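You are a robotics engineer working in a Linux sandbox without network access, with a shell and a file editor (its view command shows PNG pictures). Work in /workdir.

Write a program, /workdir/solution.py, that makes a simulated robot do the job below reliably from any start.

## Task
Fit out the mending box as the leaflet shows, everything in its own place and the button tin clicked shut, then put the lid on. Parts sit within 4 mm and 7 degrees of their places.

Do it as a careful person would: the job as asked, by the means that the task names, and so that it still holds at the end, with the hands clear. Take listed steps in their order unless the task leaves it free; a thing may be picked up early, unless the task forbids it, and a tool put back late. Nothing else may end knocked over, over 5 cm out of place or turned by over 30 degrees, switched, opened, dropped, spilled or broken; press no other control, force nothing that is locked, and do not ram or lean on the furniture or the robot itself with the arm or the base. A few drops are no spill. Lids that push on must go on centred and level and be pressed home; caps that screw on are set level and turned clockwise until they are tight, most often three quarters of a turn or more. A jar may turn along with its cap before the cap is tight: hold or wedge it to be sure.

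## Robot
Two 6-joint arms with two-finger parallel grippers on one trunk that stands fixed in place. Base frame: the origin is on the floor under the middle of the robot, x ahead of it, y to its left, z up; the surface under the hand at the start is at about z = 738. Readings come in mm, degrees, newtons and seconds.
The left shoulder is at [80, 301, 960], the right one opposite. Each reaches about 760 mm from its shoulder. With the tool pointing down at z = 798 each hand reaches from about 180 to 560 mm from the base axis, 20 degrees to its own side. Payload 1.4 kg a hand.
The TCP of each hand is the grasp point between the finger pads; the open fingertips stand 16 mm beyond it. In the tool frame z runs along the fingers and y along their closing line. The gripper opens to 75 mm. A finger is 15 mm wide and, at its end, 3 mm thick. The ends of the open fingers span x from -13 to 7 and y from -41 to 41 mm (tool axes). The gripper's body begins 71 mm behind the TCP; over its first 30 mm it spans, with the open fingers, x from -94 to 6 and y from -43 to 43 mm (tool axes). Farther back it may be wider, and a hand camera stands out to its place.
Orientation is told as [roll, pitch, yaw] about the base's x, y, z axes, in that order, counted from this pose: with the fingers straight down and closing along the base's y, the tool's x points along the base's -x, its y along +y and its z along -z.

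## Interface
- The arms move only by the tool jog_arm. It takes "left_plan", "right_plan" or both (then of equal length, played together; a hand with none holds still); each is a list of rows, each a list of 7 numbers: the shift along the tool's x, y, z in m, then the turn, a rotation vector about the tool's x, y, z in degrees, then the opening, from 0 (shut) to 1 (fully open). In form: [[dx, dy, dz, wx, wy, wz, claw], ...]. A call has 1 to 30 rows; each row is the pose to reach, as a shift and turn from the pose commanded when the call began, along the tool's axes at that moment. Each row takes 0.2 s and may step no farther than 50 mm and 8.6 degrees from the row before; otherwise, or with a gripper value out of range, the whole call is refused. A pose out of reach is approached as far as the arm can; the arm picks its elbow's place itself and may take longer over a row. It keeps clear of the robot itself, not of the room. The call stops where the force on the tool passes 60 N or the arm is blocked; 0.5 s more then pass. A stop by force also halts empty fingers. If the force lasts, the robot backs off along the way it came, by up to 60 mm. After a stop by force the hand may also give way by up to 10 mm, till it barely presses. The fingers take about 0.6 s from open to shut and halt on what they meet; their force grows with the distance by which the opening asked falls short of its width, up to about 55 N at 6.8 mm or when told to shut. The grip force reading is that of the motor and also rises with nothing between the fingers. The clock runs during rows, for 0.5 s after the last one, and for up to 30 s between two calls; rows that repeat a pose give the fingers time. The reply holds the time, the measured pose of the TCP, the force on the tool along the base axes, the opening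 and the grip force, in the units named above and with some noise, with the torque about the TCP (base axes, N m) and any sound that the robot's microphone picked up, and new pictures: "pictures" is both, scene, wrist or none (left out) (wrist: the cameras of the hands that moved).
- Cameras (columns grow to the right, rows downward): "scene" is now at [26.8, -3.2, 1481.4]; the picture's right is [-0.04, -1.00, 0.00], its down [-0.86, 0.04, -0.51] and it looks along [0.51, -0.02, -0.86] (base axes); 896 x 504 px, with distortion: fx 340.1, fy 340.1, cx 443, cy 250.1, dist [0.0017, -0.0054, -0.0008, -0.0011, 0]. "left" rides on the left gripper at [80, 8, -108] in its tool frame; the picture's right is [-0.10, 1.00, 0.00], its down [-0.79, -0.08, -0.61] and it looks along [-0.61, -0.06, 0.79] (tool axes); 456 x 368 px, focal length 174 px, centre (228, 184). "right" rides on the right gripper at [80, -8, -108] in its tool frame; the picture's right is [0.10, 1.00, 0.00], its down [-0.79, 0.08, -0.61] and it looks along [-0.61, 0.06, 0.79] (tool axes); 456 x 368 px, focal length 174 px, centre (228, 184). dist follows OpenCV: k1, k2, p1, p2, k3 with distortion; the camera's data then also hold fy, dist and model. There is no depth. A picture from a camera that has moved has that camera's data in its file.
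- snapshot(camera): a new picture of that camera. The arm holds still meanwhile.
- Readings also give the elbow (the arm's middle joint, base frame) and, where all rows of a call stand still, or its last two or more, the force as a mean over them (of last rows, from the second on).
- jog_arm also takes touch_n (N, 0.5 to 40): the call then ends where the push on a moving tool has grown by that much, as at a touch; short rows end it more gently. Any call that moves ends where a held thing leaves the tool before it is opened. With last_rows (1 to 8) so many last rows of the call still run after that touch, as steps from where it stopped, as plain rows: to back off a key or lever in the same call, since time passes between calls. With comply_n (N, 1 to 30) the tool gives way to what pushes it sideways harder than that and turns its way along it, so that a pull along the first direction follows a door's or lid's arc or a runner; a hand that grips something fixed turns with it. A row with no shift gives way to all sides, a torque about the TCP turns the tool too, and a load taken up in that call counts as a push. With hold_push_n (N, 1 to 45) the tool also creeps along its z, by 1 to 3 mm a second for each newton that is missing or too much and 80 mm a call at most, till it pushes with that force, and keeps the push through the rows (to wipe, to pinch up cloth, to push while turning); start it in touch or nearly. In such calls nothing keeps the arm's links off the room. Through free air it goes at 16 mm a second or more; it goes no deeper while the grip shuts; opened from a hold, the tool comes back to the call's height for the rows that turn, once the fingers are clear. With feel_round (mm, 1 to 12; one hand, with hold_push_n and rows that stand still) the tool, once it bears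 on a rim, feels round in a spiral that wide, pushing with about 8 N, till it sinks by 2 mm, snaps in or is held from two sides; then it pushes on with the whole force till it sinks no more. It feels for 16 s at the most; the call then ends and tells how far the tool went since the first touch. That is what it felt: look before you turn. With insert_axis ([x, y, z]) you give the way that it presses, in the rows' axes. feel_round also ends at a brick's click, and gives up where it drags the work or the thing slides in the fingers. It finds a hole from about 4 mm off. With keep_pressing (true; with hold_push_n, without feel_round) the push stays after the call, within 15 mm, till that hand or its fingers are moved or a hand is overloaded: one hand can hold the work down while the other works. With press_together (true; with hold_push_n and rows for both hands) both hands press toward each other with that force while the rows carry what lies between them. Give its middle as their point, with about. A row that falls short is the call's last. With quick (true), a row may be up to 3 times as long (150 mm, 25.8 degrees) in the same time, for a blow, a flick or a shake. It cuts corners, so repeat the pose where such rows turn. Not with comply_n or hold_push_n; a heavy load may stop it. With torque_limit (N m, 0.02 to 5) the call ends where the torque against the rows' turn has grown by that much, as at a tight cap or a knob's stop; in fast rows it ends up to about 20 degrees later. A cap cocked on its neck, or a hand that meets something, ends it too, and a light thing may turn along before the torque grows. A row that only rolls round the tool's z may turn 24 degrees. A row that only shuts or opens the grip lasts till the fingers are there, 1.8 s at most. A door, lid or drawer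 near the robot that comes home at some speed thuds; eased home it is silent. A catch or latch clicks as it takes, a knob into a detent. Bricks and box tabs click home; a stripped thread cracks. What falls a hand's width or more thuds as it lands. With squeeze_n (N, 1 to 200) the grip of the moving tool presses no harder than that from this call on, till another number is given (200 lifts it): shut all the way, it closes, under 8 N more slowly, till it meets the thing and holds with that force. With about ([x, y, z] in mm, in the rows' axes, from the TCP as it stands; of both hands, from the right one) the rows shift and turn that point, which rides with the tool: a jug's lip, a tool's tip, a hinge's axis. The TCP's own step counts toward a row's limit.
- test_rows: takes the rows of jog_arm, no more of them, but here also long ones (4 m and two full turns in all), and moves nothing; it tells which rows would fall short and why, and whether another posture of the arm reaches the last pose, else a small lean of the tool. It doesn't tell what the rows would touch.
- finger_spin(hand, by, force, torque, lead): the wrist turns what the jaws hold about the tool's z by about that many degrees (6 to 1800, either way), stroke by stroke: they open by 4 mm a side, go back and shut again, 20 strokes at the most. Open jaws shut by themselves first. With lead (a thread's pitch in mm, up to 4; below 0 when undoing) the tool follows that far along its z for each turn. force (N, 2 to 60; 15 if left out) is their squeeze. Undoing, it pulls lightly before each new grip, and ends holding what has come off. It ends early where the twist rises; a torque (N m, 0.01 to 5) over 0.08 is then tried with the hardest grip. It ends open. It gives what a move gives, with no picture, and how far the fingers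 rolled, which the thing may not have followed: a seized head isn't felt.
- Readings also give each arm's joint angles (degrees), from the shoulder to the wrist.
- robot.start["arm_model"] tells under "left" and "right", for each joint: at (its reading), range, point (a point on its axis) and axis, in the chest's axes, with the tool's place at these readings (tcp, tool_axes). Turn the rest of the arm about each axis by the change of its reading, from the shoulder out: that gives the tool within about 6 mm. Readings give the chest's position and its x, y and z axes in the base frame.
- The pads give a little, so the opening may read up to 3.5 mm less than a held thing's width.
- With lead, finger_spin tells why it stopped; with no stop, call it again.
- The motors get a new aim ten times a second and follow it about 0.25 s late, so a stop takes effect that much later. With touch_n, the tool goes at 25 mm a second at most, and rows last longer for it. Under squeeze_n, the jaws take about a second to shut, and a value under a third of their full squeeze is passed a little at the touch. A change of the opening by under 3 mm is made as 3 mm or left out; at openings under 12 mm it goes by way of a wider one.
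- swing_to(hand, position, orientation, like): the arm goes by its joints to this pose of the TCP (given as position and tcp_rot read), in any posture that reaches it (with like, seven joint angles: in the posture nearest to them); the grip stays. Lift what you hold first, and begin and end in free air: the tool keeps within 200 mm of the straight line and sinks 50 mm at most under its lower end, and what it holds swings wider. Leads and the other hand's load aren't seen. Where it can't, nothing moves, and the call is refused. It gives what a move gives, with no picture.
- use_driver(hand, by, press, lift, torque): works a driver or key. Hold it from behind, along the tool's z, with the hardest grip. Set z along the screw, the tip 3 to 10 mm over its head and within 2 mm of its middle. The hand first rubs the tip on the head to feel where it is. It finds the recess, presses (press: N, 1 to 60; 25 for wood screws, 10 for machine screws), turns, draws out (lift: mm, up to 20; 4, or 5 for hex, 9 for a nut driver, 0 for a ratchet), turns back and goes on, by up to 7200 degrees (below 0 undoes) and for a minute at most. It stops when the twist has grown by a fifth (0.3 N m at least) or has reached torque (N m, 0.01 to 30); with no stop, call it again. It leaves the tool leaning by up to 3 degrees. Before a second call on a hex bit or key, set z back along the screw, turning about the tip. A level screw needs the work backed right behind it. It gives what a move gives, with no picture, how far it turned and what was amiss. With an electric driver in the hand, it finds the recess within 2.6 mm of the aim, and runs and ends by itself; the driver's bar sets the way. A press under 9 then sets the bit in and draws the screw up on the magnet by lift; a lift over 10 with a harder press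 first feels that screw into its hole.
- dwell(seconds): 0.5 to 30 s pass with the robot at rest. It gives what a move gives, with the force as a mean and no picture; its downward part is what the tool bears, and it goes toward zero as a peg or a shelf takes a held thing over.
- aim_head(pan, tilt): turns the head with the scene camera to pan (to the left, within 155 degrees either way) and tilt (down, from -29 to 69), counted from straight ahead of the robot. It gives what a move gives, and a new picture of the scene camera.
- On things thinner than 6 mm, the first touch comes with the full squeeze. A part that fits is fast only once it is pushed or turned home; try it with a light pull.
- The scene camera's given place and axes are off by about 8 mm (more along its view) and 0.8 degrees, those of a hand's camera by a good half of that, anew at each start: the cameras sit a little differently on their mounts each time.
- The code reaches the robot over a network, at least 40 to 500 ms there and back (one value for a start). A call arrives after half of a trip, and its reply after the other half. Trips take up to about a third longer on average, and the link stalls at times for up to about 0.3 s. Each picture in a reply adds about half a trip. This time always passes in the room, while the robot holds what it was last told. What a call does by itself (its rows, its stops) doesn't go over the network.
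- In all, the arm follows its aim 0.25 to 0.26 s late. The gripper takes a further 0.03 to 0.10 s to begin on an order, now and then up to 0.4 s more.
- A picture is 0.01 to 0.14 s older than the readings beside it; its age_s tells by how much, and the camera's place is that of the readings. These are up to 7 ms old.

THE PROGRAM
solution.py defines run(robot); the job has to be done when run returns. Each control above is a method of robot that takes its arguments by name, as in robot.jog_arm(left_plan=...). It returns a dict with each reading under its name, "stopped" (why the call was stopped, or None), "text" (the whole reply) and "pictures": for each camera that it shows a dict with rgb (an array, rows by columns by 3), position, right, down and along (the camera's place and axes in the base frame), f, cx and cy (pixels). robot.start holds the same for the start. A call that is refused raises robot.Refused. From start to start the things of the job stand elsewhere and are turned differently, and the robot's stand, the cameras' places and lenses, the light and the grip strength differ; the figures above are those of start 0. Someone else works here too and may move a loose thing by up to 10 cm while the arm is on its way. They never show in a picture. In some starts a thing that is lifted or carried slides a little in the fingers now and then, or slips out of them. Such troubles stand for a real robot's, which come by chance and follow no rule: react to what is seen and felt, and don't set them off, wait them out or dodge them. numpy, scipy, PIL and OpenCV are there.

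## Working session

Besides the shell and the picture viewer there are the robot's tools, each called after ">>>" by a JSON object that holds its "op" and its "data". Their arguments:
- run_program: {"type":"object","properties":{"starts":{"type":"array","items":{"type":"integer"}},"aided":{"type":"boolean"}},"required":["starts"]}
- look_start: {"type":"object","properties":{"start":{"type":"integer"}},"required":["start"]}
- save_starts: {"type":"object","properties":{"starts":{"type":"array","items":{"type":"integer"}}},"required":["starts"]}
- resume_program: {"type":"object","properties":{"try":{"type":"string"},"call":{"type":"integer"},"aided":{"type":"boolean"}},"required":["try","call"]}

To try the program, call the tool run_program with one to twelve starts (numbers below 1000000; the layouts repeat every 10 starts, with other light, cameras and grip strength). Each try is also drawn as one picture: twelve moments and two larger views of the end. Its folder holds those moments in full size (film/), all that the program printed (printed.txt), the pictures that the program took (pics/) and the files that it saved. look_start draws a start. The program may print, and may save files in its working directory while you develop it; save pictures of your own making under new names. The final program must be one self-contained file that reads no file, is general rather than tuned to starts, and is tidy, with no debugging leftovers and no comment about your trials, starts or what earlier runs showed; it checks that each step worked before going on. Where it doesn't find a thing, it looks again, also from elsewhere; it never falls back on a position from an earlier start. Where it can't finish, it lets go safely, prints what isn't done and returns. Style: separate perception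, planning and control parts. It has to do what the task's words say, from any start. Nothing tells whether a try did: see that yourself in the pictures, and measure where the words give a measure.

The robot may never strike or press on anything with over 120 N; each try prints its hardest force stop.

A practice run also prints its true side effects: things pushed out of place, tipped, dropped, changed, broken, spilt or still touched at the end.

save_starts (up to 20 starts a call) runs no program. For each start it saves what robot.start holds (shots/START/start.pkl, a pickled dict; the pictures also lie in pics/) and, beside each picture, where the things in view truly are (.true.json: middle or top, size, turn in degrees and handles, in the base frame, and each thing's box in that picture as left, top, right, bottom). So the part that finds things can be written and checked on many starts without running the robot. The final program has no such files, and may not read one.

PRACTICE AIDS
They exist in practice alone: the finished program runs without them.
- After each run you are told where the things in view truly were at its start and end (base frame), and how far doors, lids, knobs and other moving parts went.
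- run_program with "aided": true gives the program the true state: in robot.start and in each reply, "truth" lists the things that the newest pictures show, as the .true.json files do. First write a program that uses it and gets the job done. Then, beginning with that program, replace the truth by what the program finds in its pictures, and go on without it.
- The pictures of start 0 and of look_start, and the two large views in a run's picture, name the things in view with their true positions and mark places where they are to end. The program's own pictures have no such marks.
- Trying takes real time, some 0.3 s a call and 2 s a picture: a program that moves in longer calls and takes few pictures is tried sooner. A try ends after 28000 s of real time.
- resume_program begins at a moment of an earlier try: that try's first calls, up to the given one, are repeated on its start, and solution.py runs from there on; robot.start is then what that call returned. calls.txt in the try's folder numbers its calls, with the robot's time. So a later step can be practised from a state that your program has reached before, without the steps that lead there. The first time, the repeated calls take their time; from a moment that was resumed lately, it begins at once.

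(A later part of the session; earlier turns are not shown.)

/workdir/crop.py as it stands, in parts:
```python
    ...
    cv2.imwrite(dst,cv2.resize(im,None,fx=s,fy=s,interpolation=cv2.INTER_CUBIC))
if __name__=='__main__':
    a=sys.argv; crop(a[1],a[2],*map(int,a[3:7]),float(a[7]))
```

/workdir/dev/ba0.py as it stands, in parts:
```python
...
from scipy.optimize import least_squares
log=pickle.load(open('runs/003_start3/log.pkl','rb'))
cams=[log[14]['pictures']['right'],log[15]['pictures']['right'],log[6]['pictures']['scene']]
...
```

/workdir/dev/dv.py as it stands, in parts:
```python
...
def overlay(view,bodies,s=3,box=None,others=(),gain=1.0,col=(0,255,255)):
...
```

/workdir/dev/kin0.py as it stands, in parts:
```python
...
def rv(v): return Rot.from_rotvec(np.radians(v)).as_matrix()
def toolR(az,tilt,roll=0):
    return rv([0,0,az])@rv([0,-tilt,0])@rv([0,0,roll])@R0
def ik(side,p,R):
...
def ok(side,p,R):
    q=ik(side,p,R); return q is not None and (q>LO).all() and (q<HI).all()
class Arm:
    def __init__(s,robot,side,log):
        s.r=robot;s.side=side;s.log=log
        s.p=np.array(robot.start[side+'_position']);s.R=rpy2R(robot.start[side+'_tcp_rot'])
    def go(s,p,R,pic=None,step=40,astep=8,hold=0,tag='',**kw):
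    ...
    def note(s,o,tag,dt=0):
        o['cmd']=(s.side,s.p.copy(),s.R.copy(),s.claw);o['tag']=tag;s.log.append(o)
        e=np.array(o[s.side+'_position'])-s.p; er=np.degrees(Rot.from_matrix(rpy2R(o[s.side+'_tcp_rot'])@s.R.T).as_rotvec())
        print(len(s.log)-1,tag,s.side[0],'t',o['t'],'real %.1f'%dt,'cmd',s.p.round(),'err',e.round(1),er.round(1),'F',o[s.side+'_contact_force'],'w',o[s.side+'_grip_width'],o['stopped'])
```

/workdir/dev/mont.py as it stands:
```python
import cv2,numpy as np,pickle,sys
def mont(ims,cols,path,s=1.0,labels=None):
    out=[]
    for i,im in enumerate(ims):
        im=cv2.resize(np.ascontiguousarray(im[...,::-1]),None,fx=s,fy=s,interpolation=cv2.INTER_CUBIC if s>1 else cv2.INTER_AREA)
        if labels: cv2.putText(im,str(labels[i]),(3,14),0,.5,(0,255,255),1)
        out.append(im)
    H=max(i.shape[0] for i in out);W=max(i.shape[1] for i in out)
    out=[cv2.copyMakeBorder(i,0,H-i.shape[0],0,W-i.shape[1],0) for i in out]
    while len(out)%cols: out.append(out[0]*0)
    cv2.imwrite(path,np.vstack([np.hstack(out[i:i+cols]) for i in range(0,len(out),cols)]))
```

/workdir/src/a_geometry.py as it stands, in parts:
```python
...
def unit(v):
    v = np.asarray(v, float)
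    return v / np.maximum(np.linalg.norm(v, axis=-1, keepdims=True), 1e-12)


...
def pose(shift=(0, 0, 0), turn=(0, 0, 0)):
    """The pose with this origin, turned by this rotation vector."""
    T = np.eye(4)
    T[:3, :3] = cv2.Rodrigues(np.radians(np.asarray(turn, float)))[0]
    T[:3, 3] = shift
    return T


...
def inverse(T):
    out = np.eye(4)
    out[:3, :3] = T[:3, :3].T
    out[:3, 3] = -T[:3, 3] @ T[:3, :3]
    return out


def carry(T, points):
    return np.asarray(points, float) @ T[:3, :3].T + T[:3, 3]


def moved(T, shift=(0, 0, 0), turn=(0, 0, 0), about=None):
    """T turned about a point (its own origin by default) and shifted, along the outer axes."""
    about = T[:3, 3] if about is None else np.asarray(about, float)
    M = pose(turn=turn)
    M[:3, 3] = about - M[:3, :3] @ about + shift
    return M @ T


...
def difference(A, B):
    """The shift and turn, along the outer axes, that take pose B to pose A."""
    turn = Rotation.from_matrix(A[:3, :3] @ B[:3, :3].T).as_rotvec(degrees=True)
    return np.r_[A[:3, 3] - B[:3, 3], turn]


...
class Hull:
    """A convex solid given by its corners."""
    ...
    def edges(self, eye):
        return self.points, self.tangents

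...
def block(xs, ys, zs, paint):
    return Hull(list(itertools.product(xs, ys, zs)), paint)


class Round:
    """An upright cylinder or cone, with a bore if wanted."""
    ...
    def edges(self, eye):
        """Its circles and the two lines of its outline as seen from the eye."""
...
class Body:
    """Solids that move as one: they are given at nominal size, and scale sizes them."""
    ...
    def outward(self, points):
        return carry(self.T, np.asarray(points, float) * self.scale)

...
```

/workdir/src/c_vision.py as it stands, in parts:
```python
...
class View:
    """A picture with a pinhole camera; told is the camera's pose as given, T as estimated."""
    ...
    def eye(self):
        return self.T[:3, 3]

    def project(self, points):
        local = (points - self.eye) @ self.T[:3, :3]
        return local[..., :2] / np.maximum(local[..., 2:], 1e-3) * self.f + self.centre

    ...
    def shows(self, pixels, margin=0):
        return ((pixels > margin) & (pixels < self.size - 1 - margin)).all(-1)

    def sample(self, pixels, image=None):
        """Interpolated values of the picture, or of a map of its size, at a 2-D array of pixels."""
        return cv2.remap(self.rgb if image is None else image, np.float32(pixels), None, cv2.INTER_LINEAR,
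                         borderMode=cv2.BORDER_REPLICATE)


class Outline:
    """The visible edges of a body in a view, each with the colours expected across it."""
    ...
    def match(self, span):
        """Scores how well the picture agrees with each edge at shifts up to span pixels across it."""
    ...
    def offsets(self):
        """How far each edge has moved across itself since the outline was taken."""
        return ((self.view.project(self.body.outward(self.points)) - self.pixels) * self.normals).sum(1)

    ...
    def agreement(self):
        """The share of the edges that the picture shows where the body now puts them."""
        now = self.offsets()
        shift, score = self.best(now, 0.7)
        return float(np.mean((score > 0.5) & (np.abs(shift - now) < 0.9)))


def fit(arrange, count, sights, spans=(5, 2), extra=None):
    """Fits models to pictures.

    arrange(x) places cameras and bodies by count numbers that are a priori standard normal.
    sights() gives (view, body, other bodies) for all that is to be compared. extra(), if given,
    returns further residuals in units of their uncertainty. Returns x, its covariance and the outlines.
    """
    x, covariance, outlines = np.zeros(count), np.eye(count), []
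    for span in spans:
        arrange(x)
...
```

```bash
cd /workdir && cat > src/b_models.py <<'E'


# ======================================================================================
# Models of the things, at nominal size
# ======================================================================================

PAINT = {
    "table": (106, 126, 112), "tray": (80, 90, 100), "lining": (176, 170, 145), "walnut": (132, 86, 52),
    "beech": (205, 168, 118), "ply": (205, 190, 125), "hand": (40, 41, 40), "white": (195, 195, 190),
    "yellow": (205, 175, 35), "red": (165, 32, 28), "green": (28, 92, 42), "blue": (30, 58, 150),
    "black": (32, 33, 33), "purple": (105, 55, 150), "gold": (200, 155, 50), "silver": (200, 205, 205),
    "grey": (140, 145, 145), "crimson": (175, 40, 52), "orange": (225, 100, 45), "pink": (205, 115, 165),
    "tin": (35, 100, 165), "oak": (140, 98, 62),
}
E
cat >> src/c_vision.py <<'E'


def search(arrange, trials, sight):
    """Of many trial values for arrange, the one whose edges fall best on those of the picture."""
    arrange(np.zeros(trials.shape[1]))
    outline = Outline(*sight)
    view, body = outline.view, outline.body
    if len(outline) < 6:
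        return np.zeros(trials.shape[1])
    some = np.linspace(0, len(outline) - 1, min(len(outline), 400)).astype(int)
    drift = []
    for e in np.eye(trials.shape[1]):
        arrange(1e-3 * e)
        drift.append((view.project(body.outward(outline.points[some])) - outline.pixels[some]) / 1e-3)
    smooth = cv2.GaussianBlur(view.rgb, (0, 0), 1.2)
    slopes = [cv2.Sobel(smooth, -1, *order, scale=1 / 8) for order in ((1, 0), (0, 1))]
    strength = np.sqrt((slopes[0] ** 2 + slopes[1] ** 2).sum(2, keepdims=True) + 60)
    expected = unit(outline.steps[some, 5:8].sum(1))
    scores = []
    for batch in np.array_split(trials, 1 + len(trials) // 1000):
        pixels = outline.pixels[some] + np.tensordot(batch, drift, 1)
        scores.append(sum(np.einsum("tnc,nc->t", view.sample(pixels, slopes[k] / strength) * view.shows(pixels)[..., None],
                                    expected * outline.normals[some, k, None]) for k in (0, 1)))
    best = trials[np.concatenate(scores).argmax()]
    arrange(best)
    return best


def grid(*ranges):
    """All combinations of steps within each (reach, step) to either side of zero."""
    axes = [np.arange(-int(reach / step), int(reach / step) + 1) * step for reach, step in ranges]
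    return np.stack(np.meshgrid(*axes, indexing="ij"), -1).reshape(-1, len(axes)).astype(float)
E
cat > dev/boxfit.py <<'E'
exec(open('/workdir/dev/dv.py').read())
P0=dict(ix=137,iy=87,lx=140,ly=90,sh=54,top=58,fl=14,s1=21,s2=68.5,s3=111.5,sy=53,st=49,sr=3,dr=11,p1=70.5,p2=110.5,py=-3.7,pt=62,pr=5.5,pdr=11,nx=20,ny=-3.6,nt=33,nr=11.5,nb=9,
 mx=91,my=-11.4,mt=34,mr=12,mb=9.5,ty=-55,tt=25,tr=25.5,tb=23,cx=-89,cy=-55,ct=28,cr=27,cb=24.5,fx=90.5,fy=-58.5,fw=31,fd=14.5,ft=27,fth=4,rx=45.5,ry=20,rt=58,rg=4,rw=2,rd=7)
def boxsolids(p):
    g=type('P',(),p);S=[block((-g.ix,g.ix),(-g.iy,g.iy),(0,g.fl),'lining')]
    for s in(-1,1):
        S+=[block((s*g.ix,s*145),(-95,95),(0,g.sh),'walnut'),block((-145,145),(s*g.iy,s*95),(0,g.sh),'walnut'),
            block((s*g.ix,s*g.lx),(-g.ly,g.ly),(g.sh,g.top),'walnut'),block((-g.lx,g.lx),(s*g.iy,s*g.ly),(g.sh,g.top),'walnut')]
        for k in(-1,1):
            S.append(block((s*g.ix,s*(g.ix-g.rd)),(g.ry+k*g.rg,g.ry+k*(g.rg+g.rw)),(g.fl,g.rt),'walnut'))
            for x in(-g.rx,g.rx): S.append(block((x+k*g.rg,x+k*(g.rg+g.rw)),(s*g.iy,s*(g.iy-g.rd)),(g.fl,g.rt),'walnut'))
        S+=[block((g.fx-g.fw,g.fx+g.fw),(g.fy+s*g.fd,g.fy+s*(g.fd-g.fth)),(g.fl,g.ft),'beech'),block((g.fx+s*g.fw,g.fx+s*(g.fw-g.fth)),(g.fy-g.fd,g.fy+g.fd),(g.fl,g.ft),'beech')]
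    for x,c in zip((-g.s3,-g.s2,-g.s1,g.s1,g.s2,g.s3),'white yellow red green blue black'.split()):
        S+=[Round((g.fl,g.fl+.3),g.dr,c,at=(x,g.sy)),Round((g.fl,g.st),g.sr,'beech',at=(x,g.sy))]
    for x,c in((-g.p2,'gold'),(-g.p1,'grey')):
        S+=[Round((g.fl,g.fl+.3),g.pdr,c,at=(x,g.py)),Round((g.fl,g.pt),g.pr,'beech',at=(x,g.py))]
    S+=[Round((g.fl,g.nt),g.nr,'green',g.nb,(-g.nx,g.ny)),Round((g.fl,g.nt),g.nr,'purple',g.nb,(g.nx,g.ny)),Round((g.fl,g.mt),g.mr,'beech',g.mb,(g.mx,g.my)),
        Round((g.fl,g.tt),g.tr,'beech',g.tb,(0,g.ty)),Round((g.fl,g.ct),g.cr,'beech',g.cb,(g.cx,g.cy))]
    return S
def tcp(o,side):
    T=np.eye(4);T[:3,:3]=Rotation.from_euler('xyz',o[side+'_tcp_rot'],degrees=True).as_matrix()@np.diag([-1.,1,-1]);T[:3,3]=o[side+'_position'];return T
def crude_hand(w):
    S=[block((-94,12),(-60,60),(-110,-62),'hand')]
    for s in(-1,1): S.append(Hull([(x,s*(w/2+y),z) for x,y,z in[(10,-3,18),(10,6,18),(-8,-3,18),(-8,6,18),(-12,-3,-70),(-12,32,-70),(-80,-3,-70),(-80,32,-70),(-10,32,-45)]],'hand'))
    return S
def multi(views,make,P0,sig,T,scale,others,spans,fixcam=False,freepose=True):
    keys=list(P0);body=Body('b',make(P0),T,scale);T0=[v.T.copy() for v in views];p=np.array([P0[k] for k in keys],float);sg=np.array([sig.get(k,sig['*']) for k in keys]);p0=p.copy()
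    nv=len(views);n=len(p);xs=np.zeros((nv+1,6));ps=np.array([10,10,10,3,3,3.])
    for span in spans:
        body=Body('b',make(dict(zip(keys,p))),body.T,scale);var=[Body('b',make(dict(zip(keys,p+1e-5*e))),body.T,scale) for e in np.eye(n)]
        O=[];Js=[]
        for i,v in enumerate(views):
            o=Outline(v,body,others(v))
            if len(o)<8: continue
            o.match(span);J=np.zeros((len(o),n+6*nv+6))
            for k,b in enumerate(var):
                Q=b.edges(v.eye)[0]
                if len(Q)>o.index.max():
                    d=((v.project(b.outward(Q[o.index]))-o.pixels)*o.normals).sum(1)/1e-5;J[:,k]=np.where(abs(d)<30,d,0)
            Tv=v.T;Tb=body.T
            for k,e in enumerate(np.eye(6)*1e-4):
                if not fixcam: v.T=moved(Tv,e[:3],e[3:]);J[:,n+6*i+k]=o.offsets()/1e-4;v.T=Tv
                if freepose: body.T=moved(Tb,e[:3],e[3:]);J[:,n+6*nv+k]=o.offsets()/1e-4*(k in(0,1,5) or freepose=='all');body.T=Tb
            O.append(o);Js.append(J)
        J=np.vstack(Js);st=np.zeros(J.shape[1]);pri=np.r_[1/sg**2,np.tile(1/ps**2,nv+1)];cur=np.r_[p-p0,xs.ravel()]
        for sp in np.geomspace(span*.8,.45,8):
            W=[];Y=[]
            for o,j in zip(O,Js):
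                now=j@st;y,sc=o.best(now,sp);Y.append(y);W.append(np.clip((sc-.3)/.5,0,1)**2/(1+((y-now)/sp/1.5)**2)**2/sp**2)
            W=np.concatenate(W);Y=np.concatenate(Y);st=np.linalg.solve(J.T@(J*W[:,None])+np.diag(pri),J.T@(W*Y)-pri*cur)
        p=p+st[:n];d=st[n:].reshape(-1,6);xs+=d
        for v,e in zip(views+[body],d): v.T=moved(v.T,e[:3],e[3:])
        print(span,len(Y),'inl',np.mean(abs(Y-J@st)<.7).round(3),end=' | ')
    print();P=dict(zip(keys,p.round(2).tolist()));return P,Body('b',make(P),body.T,scale)
if __name__=='__main__':
    log=pickle.load(open('runs/003_start3/log.pkl','rb'))
    box=Body('b',boxsolids(P0),pose((407,14,743),(0,0,-109)),1.012)
    views=[]
    for i in (3,5,6,8,12,13,14,15,16,17,18,26,27,28,29,36):
        (c,pic),=log[i]['pictures'].items();v=View(pic);v.i=i;v.side=c;v.rel=None
        if c!='scene': H=tcp(log[i],c);v.rel=inverse(v.T)@H;v.hand=Body('hand',crude_hand(log[i][c+'_grip_width']));W=carry(H,(-44,0,-166))
        else: W=v.eye.copy()
        oth=lambda v:[v.hand.at(v.T@v.rel)] if v.rel is not None else []
        def arr(x): v.T=moved(v.told,(0,0,0),x,W)
        t=time.time();b=search(arr,grid(*[(7,.7) if c!='scene' else (2,.25)]*3),(v,box,oth(v)));t1=time.time();T1=v.T
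        def arr(x): v.T=moved(T1,x[:3]*8,x[3:]*2,W)
        x,C,O=fit(arr,6,lambda:[(v,box,oth(v))],(6,4,2))
        print(i,c,b,difference(v.T,v.told),len(O[0]),round(O[0].agreement(),2),round(t1-t,2),round(time.time()-t1,2));views.append(v)
    P,box=multi(views,boxsolids,P0,{'*':4},box.T,1.012,oth,(5,5,4,3,3,2,2,2),freepose=False)
    print(P);pickle.dump((P,{v.i:v.T for v in views}),open('dev/box.pkl','wb'))
    mont([overlay(v,[box],3.5,(0,0,456,250),oth(v)) for v in views if v.i in(15,17)],1,'v/a.png')
E
python3 dev/boxfit.py
```

```text
3 scene [ 0.5  -0.25  0.75] [4.2  1.64 7.7  0.34 0.28 0.73] 1358 0.72 0.2 0.09
5 scene [-0.25 -0.75  1.  ] [ 3.89  0.04  7.48 -0.04 -0.14  0.52] 1328 0.74 0.18 0.09
6 scene [ 0.25 -0.5   0.75] [4.26 0.99 8.4  0.22 0.15 0.6 ] 1346 0.77 0.17 0.09
8 right [1.4 1.4 0. ] [ 1.96 -5.08 13.99  1.2   2.8   0.14] 1005 0.61 0.3 0.09
12 right [1.4 1.4 0. ] [ 1.99 -6.28 13.21  1.44  2.71  0.21] 1094 0.66 0.27 0.09
13 right [-1.4  1.4 -0.7] [ 0.58 -6.73  9.45 -0.63  2.42 -0.17] 1083 0.5 0.28 0.09
14 right [-1.4  1.4  0. ] [ 2.88 -5.88 11.09  0.02  3.31  0.14] 1149 0.5 0.28 0.1
15 right [-0.7  1.4 -0.7] [ 1.2  -4.9  11.18  0.21  2.85 -0.26] 1044 0.49 0.29 0.08
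16 right [-2.8  0.7 -0.7] [ 5.3  -9.94  6.02 -0.8   2.86 -0.14] 844 0.63 0.24 0.06
17 right [-4.2  2.1  0. ] [  4.97 -12.98   1.97  -1.31   4.01   0.24] 901 0.54 0.22 0.07
18 right [-2.8  0.   0. ] [ 9.57 -8.74  0.82 -1.01  2.7   0.19] 1041 0.54 0.23 0.08
26 left [ 0.7  0.  -2.1] [-1.7   4.01  6.54  1.73 -0.17 -1.42] 1085 0.56 0.22 0.08
27 left [ 1.4 -0.7 -1.4] [ 7.36 -2.    8.93  2.42 -0.12 -1.22] 796 0.55 0.22 0.06
28 left [ 0.7  1.4 -1.4] [-4.79 -0.1   5.36  1.3   1.12 -1.4 ] 831 0.45 0.23 0.06
29 left [ 2.1  0.  -0.7] [-1.    6.64  5.01  2.   -0.22 -0.85] 1035 0.58 0.22 0.08
36 left [ 0.7  0.7 -2.1] [-10.56   4.97   8.46   1.06   0.08  -1.1 ] 1119 0.77 0.24 0.08
5 17035 inl 0.803 | 5 16752 inl 0.827 | 4 16750 inl 0.828 | 3 16753 inl 0.829 | 3 16744 inl 0.83 | 2 16746 inl 0.832 | 2 16730 inl 0.833 | 2 16730 inl 0.832 | 
{'ix': 135.2, 'iy': 85.01, 'lx': 138.87, 'ly': 88.14, 'sh': 43.87, 'top': 50.57, 'fl': 8.36, 's1': 21.01, 's2': 68.99, 's3': 111.02, 'sy': 53.03, 'st': 41.13, 'sr': 2.92, 'dr': 10.71, 'p1': 70.04, 'p2': 110.03, 'py': -2.97, 'pt': 54.36, 'pr': 5.42, 'pdr': 11.79, 'nx': 20.01, 'ny': -3.04, 'nt': 25.14, 'nr': 11.74, 'nb': 8.66, 'mx': 90.06, 'my': -11.04, 'mt': 27.84, 'mr': 12.87, 'mb': 10.77, 'ty': -52.08, 'tt': 16.64, 'tr': 26.86, 'tb': 23.36, 'cx': -90.05, 'cy': -51.96, 'ct': 16.3, 'cr': 29.1, 'cb': 25.8, 'fx': 90.01, 'fy': -58.19, 'fw': 30.09, 'fd': 14.68, 'ft': 19.57, 'fth': 4.04, 'rx': 45.04, 'ry': 19.95, 'rt': 49.98, 'rg': 4.11, 'rw': 2.13, 'rd': 5.81}
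```

View /workdir/v/a.png

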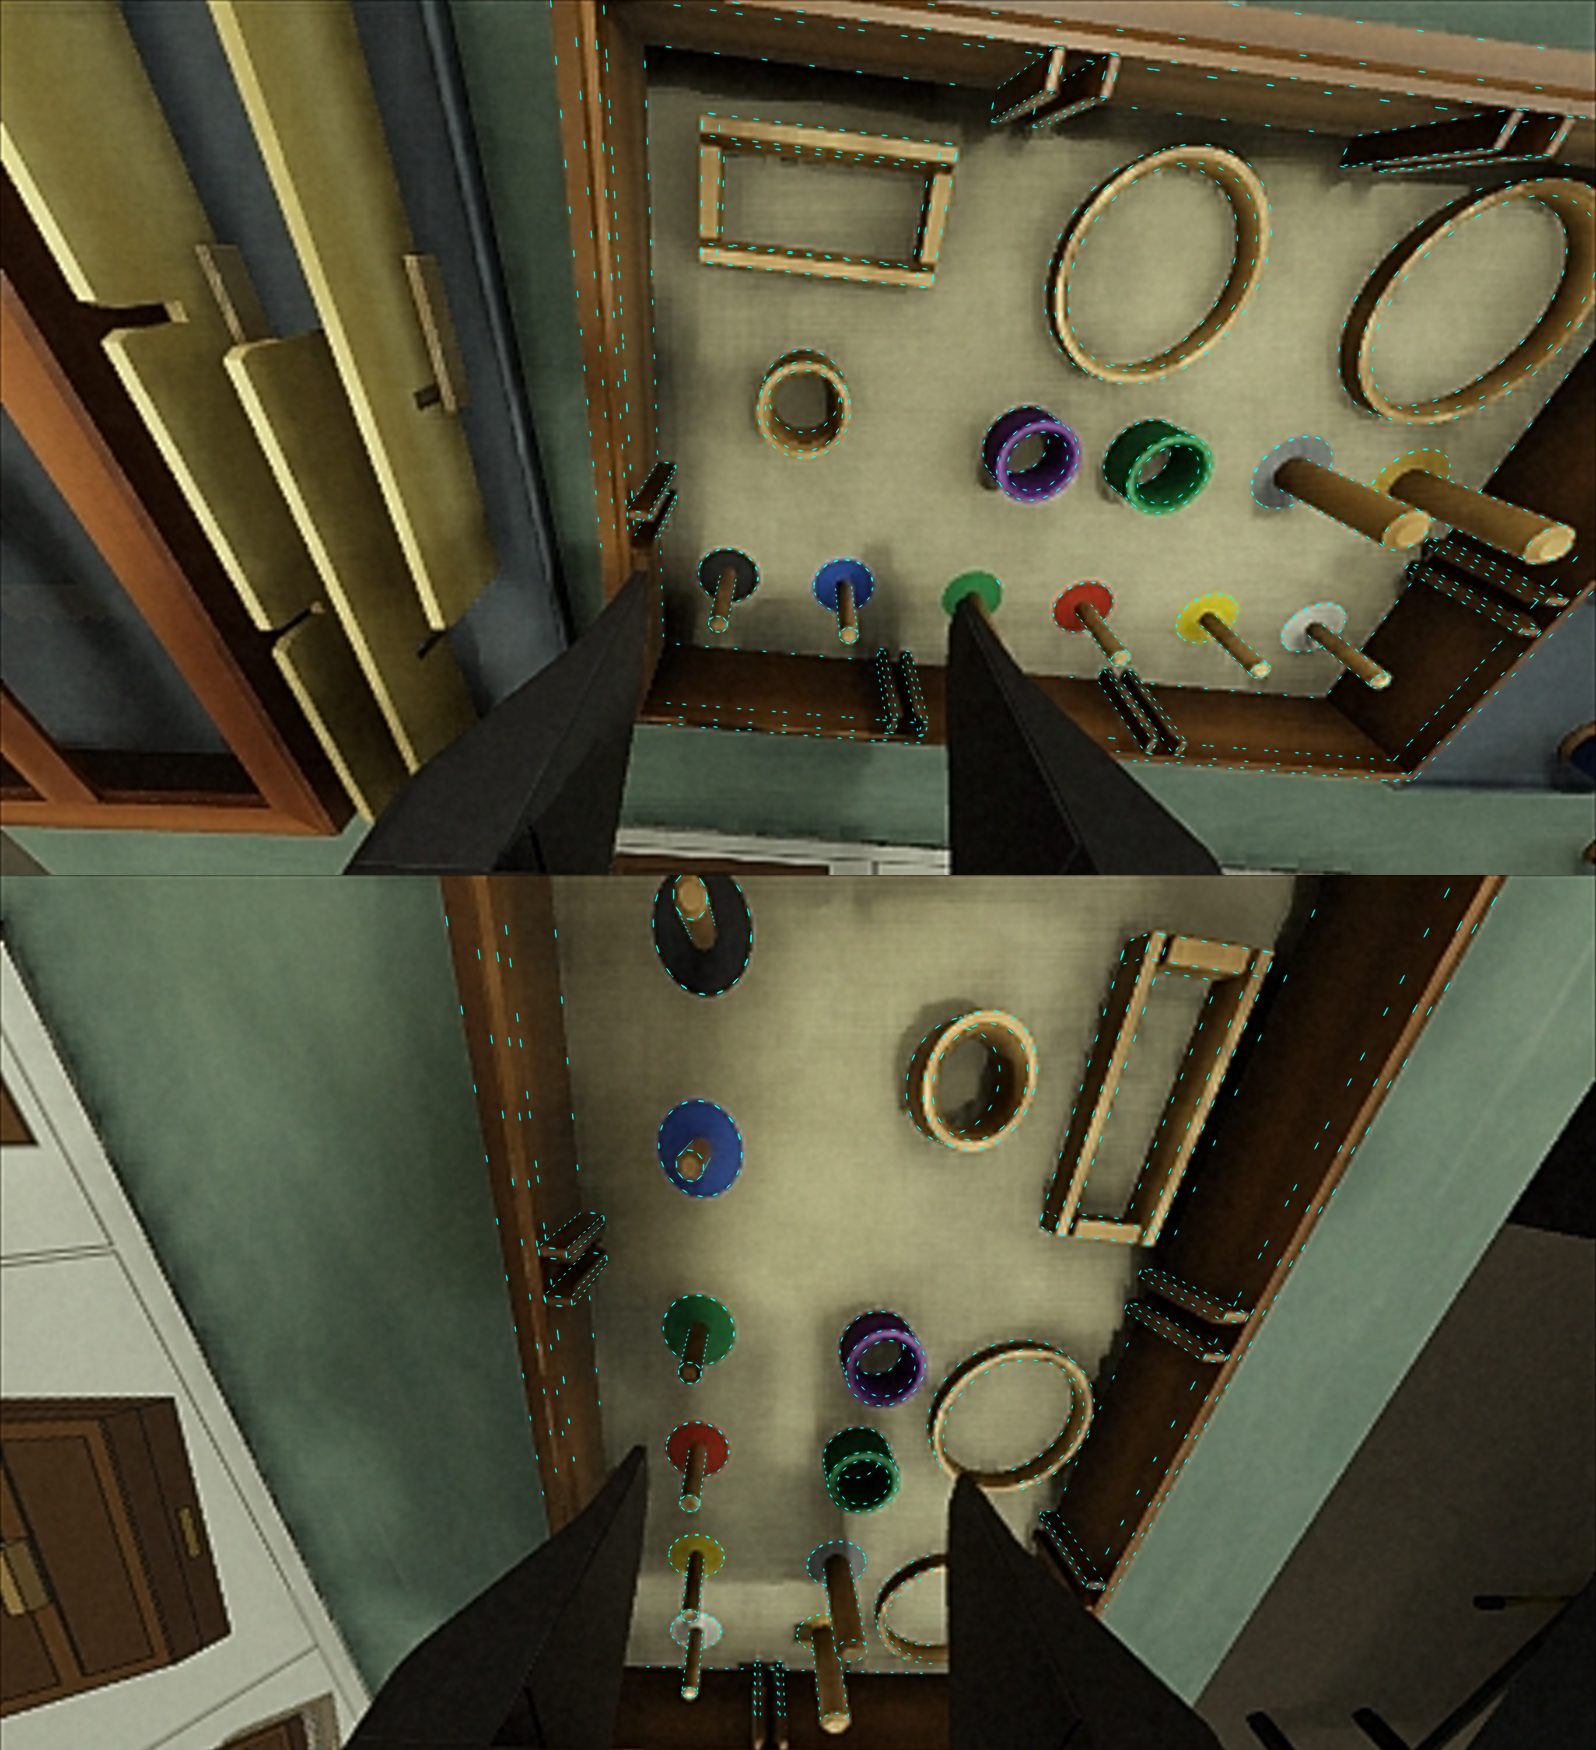

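```bash
cd /workdir && cat > dev/ex2.py <<'E'
def viewpose(side,P,daz=0,extra=0,h=75,back=15):
    s=1 if side=='left' else -1
    az=np.degrees(np.arctan2(P[1]-300*s,P[0]-60))
    for pull in range(0,200,20):
      for t in range(0,41,5):
        R=toolR(az,t+extra,daz); p=np.array(P,float)+[0,0,h+(t+extra)*.7]+R[:,0]*[back,back,0]-pull*np.array([np.cos(np.radians(az)),np.sin(np.radians(az)),0])
        q=ik(side,p,R)
        if ok(side,p,R) and q[3]>30: return p,R
def run(robot):
    log=[robot.start]
    L=Arm(robot,'left',log);R=Arm(robot,'right',log)
    try:
        L.go([100,600,1000],toolR(82,0))
        R.go([100,-600,1000],toolR(-82,0))
        for pan,tilt in [(30,56),(-15,56),(5,56)]:
            o=robot.aim_head(pan=pan,tilt=tilt);log.append(o)
        T={t['name']:t for t in o['truth']}
        b=T['mending box'];z=b['foot_top_z'][0]+50;Rb=rv([0,0,b['yaw']]);c=np.array([*b['centre'][:2],z])
        at=lambda n:np.array([*T[n]['centre'][:2],z])
        R.go([300,-300,950],toolR(0,0))
        R.go(*viewpose('right',at('mending box lid'),h=90),pic='wrist',tag='lid')
        R.claw=.3
        R.go(*viewpose('right',at('long divider'),-15,h=60),pic='wrist',tag='div')
        R.claw=1
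        for A,side in((R,'right'),(L,'left')):
            s=1 if side=='left' else -1
            for dx,dy,daz,ex,h in[(-60,70,0,0,110),(0,60,70*s,0,40),(0,0,30*s,0,40),(40,-60,0,10,40),(-30,-50,-40*s,0,40),(0,50,-80*s,0,40),(0,50,0,25,40)]:
                A.go(*viewpose(side,c+[dx,dy*s,0],daz,ex,h),pic='wrist',tag='box')
            p0,R0_=viewpose(side,c+[0,50*s,0],0,5,40)
            for d in([0,0,0],[-8,0,0],[0,0,0],[0,8,0],[0,0,0],[0,0,8],[0,0,0]): A.go(p0+d,R0_,pic='wrist',tag='box')
            if A is R:
                R.go([300,-300,950],toolR(0,0));L.go([300,300,950],toolR(0,0))
        for n in('gold thimble','white thread reel','blue thread reel','pin cushion','green needle case','silver thimble'):
            P=at(n);P[0]=max(P[0],300)
            L.go(*viewpose('left',P,0,0,55),pic='wrist',tag=n)
        L.go([300,300,950],toolR(0,0))
        if b['size'][0]==293:
            R.go([330,-120,1030],toolR(70,45),pic='wrist')
            for cl in(1,0):
              L.claw=cl
              for roll in(-110,-70,-30,10,50,100)[::1 if cl else -1]:
                L.go([380,20,960]+toolR(-45,10,roll)[:,0]*44,toolR(-45,10,roll),tag='hand',pic='both');o=robot.snapshot(camera='right');log[-1]['pictures'].update(o['pictures'])
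            L.go([300,300,950],toolR(0,0))
            for p,t in[([575,30,1075],58),([530,-60,1075],52),([520,-150,1075],50),([520,-150,975],45),([560,-60,975],45),([590,30,975],45)]:
                if ok('right',p,toolR(-5,t)): R.go(p,toolR(-5,t),pic='wrist',tag='leaf')
    finally:
        pickle.dump(log,open('log.pkl','wb'))
E
cat dev/kin0.py dev/ex2.py > solution.py; python3 - <<'E'
exec(open('solution.py').read())
print(ik('right',[330,-120,1030],toolR(70,45)),[ok('left',[380,20,960]+toolR(-45,10,r)[:,0]*44,toolR(-45,10,r)) for r in(-110,-70,-30,10,50,100)])
print([ok('right',p,toolR(-5,t)) for p,t in[([575,30,1075],58),([530,-60,1075],52),([520,-150,1075],50),([520,-150,975],45),([560,-60,975],45),([590,30,975],45)]])
E
```

```text
[ 22.31534838 -11.5238132    0.         110.41704851  47.15790602
  58.47499241 -37.83584876] [np.True_, np.True_, np.True_, np.True_, np.True_, np.True_]
[False, np.True_, np.True_, np.True_, np.True_, False]
```

>>> {"op": "run_program", "data": {"starts": [3,0,1,2,4,5,6,7,8,9], "aided": true}}

```text
start 3: the program ran to its end; ended at 128 s after 75 calls; force stops 0; side effects: none; picture: runs/004_start3/film.png
truly, at the start (base frame, mm): mending box middle [407.0, 14.0, 772.0], turned -109.0 degrees; long divider middle [347.0, -236.0, 770.0], turned -16.0 degrees; short divider middle [319.0, -171.0, 770.0], turned -16.0 degrees; short divider middle [398.0, -222.0, 770.0], turned -16.0 degrees; mending box lid middle [315.0, -347.0, 781.0], turned -16.0 degrees; white thread reel middle [489.0, 215.0, 775.0], turned -105.0 degrees; yellow thread reel middle [439.0, 221.0, 775.0], turned -150.0 degrees; red thread reel middle [688.0, 293.0, 769.0], turned 36.0 degrees; green thread reel middle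 [524.0, 346.0, 775.0], turned -105.0 degrees; blue thread reel middle [591.0, 238.0, 775.0], turned 166.0 degrees; black thread reel middle [788.0, 337.0, 769.0], turned 4.0 degrees; gold thimble middle [382.0, 233.0, 758.0], turned 164.0 degrees; silver thimble middle [428.0, 469.0, 760.0], turned 7.0 degrees; green needle case middle [427.0, 325.0, 781.0], turned 15.0 degrees; purple needle case middle [490.0, 456.0, 781.0], turned -76.0 degrees; pin cushion middle [541.0, 411.0, 776.0], turned -105.0 degrees
truly, at the end (base frame, mm): mending box middle [407.0, 14.0, 772.0], turned -109.0 degrees; long divider middle [347.0, -236.0, 770.0], turned -16.0 degrees; short divider middle [319.0, -171.0, 770.0], turned -16.0 degrees; short divider middle [398.0, -222.0, 770.0], turned -16.0 degrees; mending box lid middle [315.0, -347.0, 781.0], turned -16.0 degrees; white thread reel middle [489.0, 215.0, 775.0], turned -105.0 degrees; yellow thread reel middle [439.0, 221.0, 775.0], turned -150.0 degrees; red thread reel middle [688.0, 293.0, 769.0], turned 36.0 degrees; green thread reel middle [524.0, 346.0, 775.0], turned -105.0 degrees; blue thread reel middle [591.0, 238.0, 775.0], turned 166.0 degrees; black thread reel middle [788.0, 337.0, 769.0], turned 4.0 degrees; gold thimble middle [382.0, 233.0, 758.0], turned 164.0 degrees; green needle case middle [427.0, 325.0, 781.0], turned 15.0 degrees; pin cushion middle [541.0, 411.0, 776.0], turned -105.0 degrees; button tin middle [507.0, 280.0, 772.0], turned -105.0 degrees; tape measure middle [362.0, 344.0, 774.0], turned -59.0 degrees
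.1] F [-3.9, -0.9, -0.9] w 75.0 None
43 green needle case l t 77.6 real 1.2 cmd [412. 324. 848.] err [ 0.6  0.3 -0.7] [ 0.  -0.1 -0.1] F [1.4, 0.1, 0.1] w 75.0 None
44 silver thimble l t 79.2 real 1.2 cmd [414. 463. 848.] err [ 0.9  0.8 -0.3] [ 0.  -0.1 -0.1] F [1.6, 0.7, -0.7] w 75.0 None
45  l t 81.2 real 1.3 cmd [300. 300. 950.] err [ 1.5 -0.1 -1.3] [ 0.   0.3 -0.1] F [-1.2, -0.2, -1.0] w 75.0 None
46  r t 84.2 real 1.8 cmd [ 330. -120. 1030.] err [-1.4 -0.5 -1.4] [-0.2  0.  -0.2] F [-0.2, 0.5, -0.2] w 74.9 None
47 hand l t 89.1 real 3.5 cmd [420.  39. 963.] err [ 0.1  0.6 -0.2] [-0.  -0.1  0.3] F [-1.6, 1.7, -1.5] w 75.0 None
48 hand l t 91.6 real 1.8 cmd [399.  60. 957.] err [-0.1  0.2 -1.1] [ 0.1  0.1 -0.4] F [0.4, 0.3, 0.7] w 75.0 None
49 hand l t 94.2 real 1.8 cmd [369.  62. 953.] err [-0.   0.7 -0.5] [ 0.1  0.1 -0.2] F [-1.7, 0.9, -0.4] w 75.0 None
50 hand l t 96.5 real 1.7 cmd [344.  45. 952.] err [ 0.3  0.7 -1. ] [ 0.1  0.2 -0.4] F [0.1, 0.2, 0.2] w 75.0 None
51 hand l t 98.8 real 1.7 cmd [336.  16. 955.] err [ 0.2  0.8 -1.4] [ 0.2  0.  -0.3] F [-0.2, -1.0, -0.1] w 75.0 None
52 hand l t 101.5 real 1.9 cmd [355. -16. 961.] err [ 0.6  0.6 -0.4] [-0.1  0.  -0. ] F [2.1, -0.4, 0.9] w 75.0 None
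53 hand l t 103.5 real 1.5 cmd [355. -16. 961.] err [ 0.1  0.1 -0.5] [ 0.1  0.  -0.1] F [-0.5, 1.0, 0.6] w 0.0 None
54 hand l t 106.2 real 2.0 cmd [336.  16. 955.] err [-0.1 -0.2 -0.3] [0.1 0.  0.3] F [-0.8, 0.1, 0.0] w 0.0 None
55 hand l t 108.7 real 1.9 cmd [344.  45. 952.] err [ 0.6  0.3 -0.6] [-0.   0.1  0.2] F [0.1, -0.1, -0.4] w 0.0 None
56 hand l t 111.0 real 1.7 cmd [369.  62. 953.] err [ 0.7  0.5 -0.5] [0.1 0.2 0.2] F [0.9, -1.5, 0.0] w 0.0 None
57 hand l t 113.3 real 1.7 cmd [399.  60. 957.] err [-0.6 -0.3 -0.4] [ 0.1 -0.  -0. ] F [-1.1, 1.1, -0.2] w 0.0 None
58 hand l t 115.6 real 1.7 cmd [420.  39. 963.] err [-0.4  0.3  0.1] [0.  0.  0.3] F [-0.1, 0.2, -0.7] w 0.0 None
59  l t 120.9 real 2.7 cmd [300. 300. 950.] err [0.2 0.7 0.1] [-0.  -0.2 -0.3] F [1.0, 0.1, 0.1] w 0.0 None
60 leaf r t 123.6 real 1.7 cmd [ 530.  -60. 1075.] err [-0.1  0.1 -0.4] [ 0.1 -0.2  0.5] F [-2.3, -1.5, -1.2] w 74.9 None
61 leaf r t 125.1 real 1.2 cmd [ 520. -150. 1075.] err [ 0.   0.5 -1.1] [ 0.  -0.  -0.1] F [-1.8, -1.3, -1.3] w 74.9 None
62 leaf r t 126.6 real 1.0 cmd [ 520. -150.  975.] err [-0.7  0.5  1.2] [-0.2 -0.3 -0.1] F [1.3, 0.1, 0.8] w 74.9 None
63 leaf r t 128.0 real 1.0 cmd [560. -60. 975.] err [-0.9  0.6  1.3] [ 0.1 -0.2 -0.1] F [-2.2, -1.4, -0.1] w 74.9 None

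start 0: the program ran to its end; ended at 83 s after 45 calls; force stops 0; side effects: none; picture: runs/004_start0/film.png
truly, at the start (base frame, mm): mending box middle [511.0, 52.0, 765.0], turned -90.0 degrees; long divider middle [469.0, -212.0, 764.0], turned -4.0 degrees; short divider middle [430.0, -156.0, 764.0], turned -4.0 degrees; short divider middle [514.0, -189.0, 764.0], turned -4.0 degrees; mending box lid middle [461.0, -322.0, 775.0], turned -4.0 degrees; white thread reel middle [449.0, 297.0, 765.0], turned -134.0 degrees; yellow thread reel middle [412.0, 274.0, 768.0], turned 169.0 degrees; red thread reel middle [572.0, 525.0, 762.0], turned -126.0 degrees; green thread reel middle [527.0, 378.0, 768.0], turned -91.0 degrees; blue thread reel middle [608.0, 298.0, 768.0], turned -126.0 degrees; black thread reel middle [734.0, 431.0, 762.0], turned 2.0 degrees; gold thimble middle [358.0, 293.0, 752.0], turned -110.0 degrees; silver thimble middle [402.0, 558.0, 746.0], turned 138.0 degrees; green needle case middle [477.0, 320.0, 751.0], turned 155.0 degrees; purple needle case middle [430.0, 495.0, 754.0], turned -174.0 degrees; pin cushion middle [527.0, 442.0, 769.0], turned -91.0 degrees
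truly, at the end (base frame, mm): mending box middle [511.0, 52.0, 765.0], turned -90.0 degrees; long divider middle [469.0, -212.0, 764.0], turned -4.0 degrees; short divider middle [430.0, -156.0, 764.0], turned -4.0 degrees; short divider middle [514.0, -189.0, 764.0], turned -4.0 degrees; mending box lid middle [461.0, -322.0, 775.0], turned -4.0 degrees; white thread reel middle [449.0, 297.0, 765.0], turned -134.0 degrees; yellow thread reel middle [412.0, 274.0, 768.0], turned 169.0 degrees; green thread reel middle [527.0, 378.0, 768.0], turned -91.0 degrees; blue thread reel middle [608.0, 298.0, 768.0], turned -126.0 degrees; black thread reel middle [734.0, 431.0, 762.0], turned 2.0 degrees; gold thimble middle [358.0, 293.0, 752.0], turned -110.0 degrees; silver thimble middle [402.0, 558.0, 746.0], turned 138.0 degrees; green needle case middle [477.0, 320.0, 751.0], turned 155.0 degrees; purple needle case middle [430.0, 495.0, 754.0], turned -174.0 degrees; pin cushion middle [527.0, 442.0, 769.0], turned -91.0 degrees; button tin middle [526.0, 314.0, 765.0], turned -91.0 degrees
 -0.3, -0.5] w 75.1 None
25 box l t 48.2 real 1.4 cmd [437. 128. 898.] err [-0.2 -0.1 -0.5] [-0.1 -0.4  0.2] F [-2.3, 1.4, -0.1] w 75.1 None
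26 box l t 50.8 real 1.7 cmd [501. 101. 828.] err [-0.6  0.1  0.4] [-0.1 -0.1 -0.4] F [-2.5, 0.4, 0.4] w 75.1 None
27 box l t 52.9 real 1.6 cmd [496.  52. 835.] err [ 0.4  0.3 -0.4] [ 0.1 -0.   0.2] F [-2.4, 1.6, 0.1] w 75.1 None
28 box l t 54.7 real 1.4 cmd [539.  -1. 846.] err [-0.3  0.6  1.4] [0.3 0.  0.2] F [-2.9, 1.5, -0.6] w 75.1 None
29 box l t 56.8 real 1.4 cmd [477.  16. 832.] err [-1.2  0.  -0.5] [0.  0.  0.1] F [1.9, -2.5, -0.6] w 75.1 None
30 box l t 58.6 real 1.5 cmd [515. 117. 828.] err [-0.7  1.6 -1.1] [-0.   0.2  0. ] F [-1.8, 0.9, -0.1] w 75.1 None
31 box l t 61.6 real 2.1 cmd [499. 107. 846.] err [-0.3  0.5 -0.2] [-0.1  0.3 -0.3] F [1.3, -1.0, 0.8] w 75.1 None
32 box l t 63.0 real 1.1 cmd [497. 108. 832.] err [ 1.  -0.6  0.2] [-0.2 -0.2 -0. ] F [-2.0, 0.5, 0.4] w 75.1 None
33 box l t 64.1 real 0.9 cmd [489. 108. 832.] err [ 0.4  0.4 -0.9] [-0.1  0.  -0.1] F [2.3, -1.0, -0.6] w 75.1 None
34 box l t 65.1 real 0.8 cmd [497. 108. 832.] err [0.6 0.3 0.8] [-0.3 -0.3  0.1] F [-2.9, 0.3, 0.6] w 75.1 None
35 box l t 66.1 real 0.7 cmd [497. 116. 832.] err [-0.4 -0.6 -1.1] [-0.   0.   0.1] F [3.6, -2.0, 0.1] w 75.1 None
36 box l t 67.1 real 0.8 cmd [497. 108. 832.] err [ 0.3  0.2 -0.3] [-0.1 -0.3 -0.1] F [-3.7, 1.3, -0.4] w 75.1 None
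37 box l t 68.1 real 0.8 cmd [497. 108. 840.] err [ 1.3 -0.2 -0.3] [-0.3 -0.3 -0.1] F [1.8, -0.5, 0.4] w 75.1 None
38 box l t 69.1 real 1.0 cmd [497. 108. 832.] err [ 0.7  0.5 -0.6] [-0.1 -0.1 -0.1] F [0.6, 0.2, -0.1] w 75.1 None
39 gold thimble l t 71.3 real 1.6 cmd [343. 293. 843.] err [ 0.2  1.6 -0.6] [0.  0.1 0. ] F [0.8, -0.7, -0.7] w 75.1 None
40 white thread reel l t 72.7 real 1.1 cmd [434. 297. 843.] err [0.6 0.1 0.6] [ 0.1 -0.1 -0.3] F [-2.2, 0.2, 1.4] w 75.1 None
41 blue thread reel l t 74.5 real 1.3 cmd [594. 298. 857.] err [-2.3  0.4  2.6] [ 0.1 -0.3  0. ] F [-3.9, 0.3, -0.3] w 75.1 None
42 pin cushion l t 76.3 real 1.5 cmd [513. 438. 846.] err [ 2.1 -0.3  1.3] [ 0.1 -0.2 -0.1] F [-3.5, -0.3, -0.6] w 75.1 None
43 green needle case l t 77.9 real 1.2 cmd [462. 319. 843.] err [-0.   1.2  0.4] [-0.   0.1  0.1] F [3.1, 0.2, -0.8] w 75.1 None
44 silver thimble l t 80.1 real 1.6 cmd [390. 549. 843.] err [-1.1  0.3 -0.6] [-0.  -0.3 -0.2] F [-1.9, -0.9, 0.3] w 75.1 None
45  l t 82.5 real 1.5 cmd [300. 300. 950.] err [1.7 0.5 1.4] [-0.1 -0.   0.1] F [-0.2, 0.6, -0.8] w 75.1 None

start 1: the program ran to its end; ended at 78 s after 45 calls; force stops 0; side effects: none; picture: runs/004_start1/film.png
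truly, at the start (base frame, mm): mending box middle [530.0, 41.0, 764.0], turned -98.0 degrees; long divider middle [496.0, -216.0, 761.0], turned -7.0 degrees; short divider middle [459.0, -159.0, 761.0], turned -7.0 degrees; short divider middle [541.0, -195.0, 761.0], turned -7.0 degrees; mending box lid middle [483.0, -317.0, 773.0], turned -7.0 degrees; white thread reel middle [586.0, 244.0, 767.0], turned -43.0 degrees; yellow thread reel middle [511.0, 259.0, 767.0], turned -13.0 degrees; red thread reel middle [652.0, 427.0, 767.0], turned -59.0 degrees; green thread reel middle [569.0, 389.0, 767.0], turned -97.0 degrees; blue thread reel middle [628.0, 247.0, 767.0], turned -97.0 degrees; black thread reel middle [807.0, 378.0, 761.0], turned 119.0 degrees; gold thimble middle [372.0, 260.0, 752.0], turned -169.0 degrees; silver thimble middle [448.0, 436.0, 749.0], turned -141.0 degrees; green needle case middle [508.0, 320.0, 772.0], turned -81.0 degrees; purple needle case middle [501.0, 464.0, 772.0], turned -97.0 degrees; pin cushion middle [577.0, 455.0, 768.0], turned -97.0 degrees
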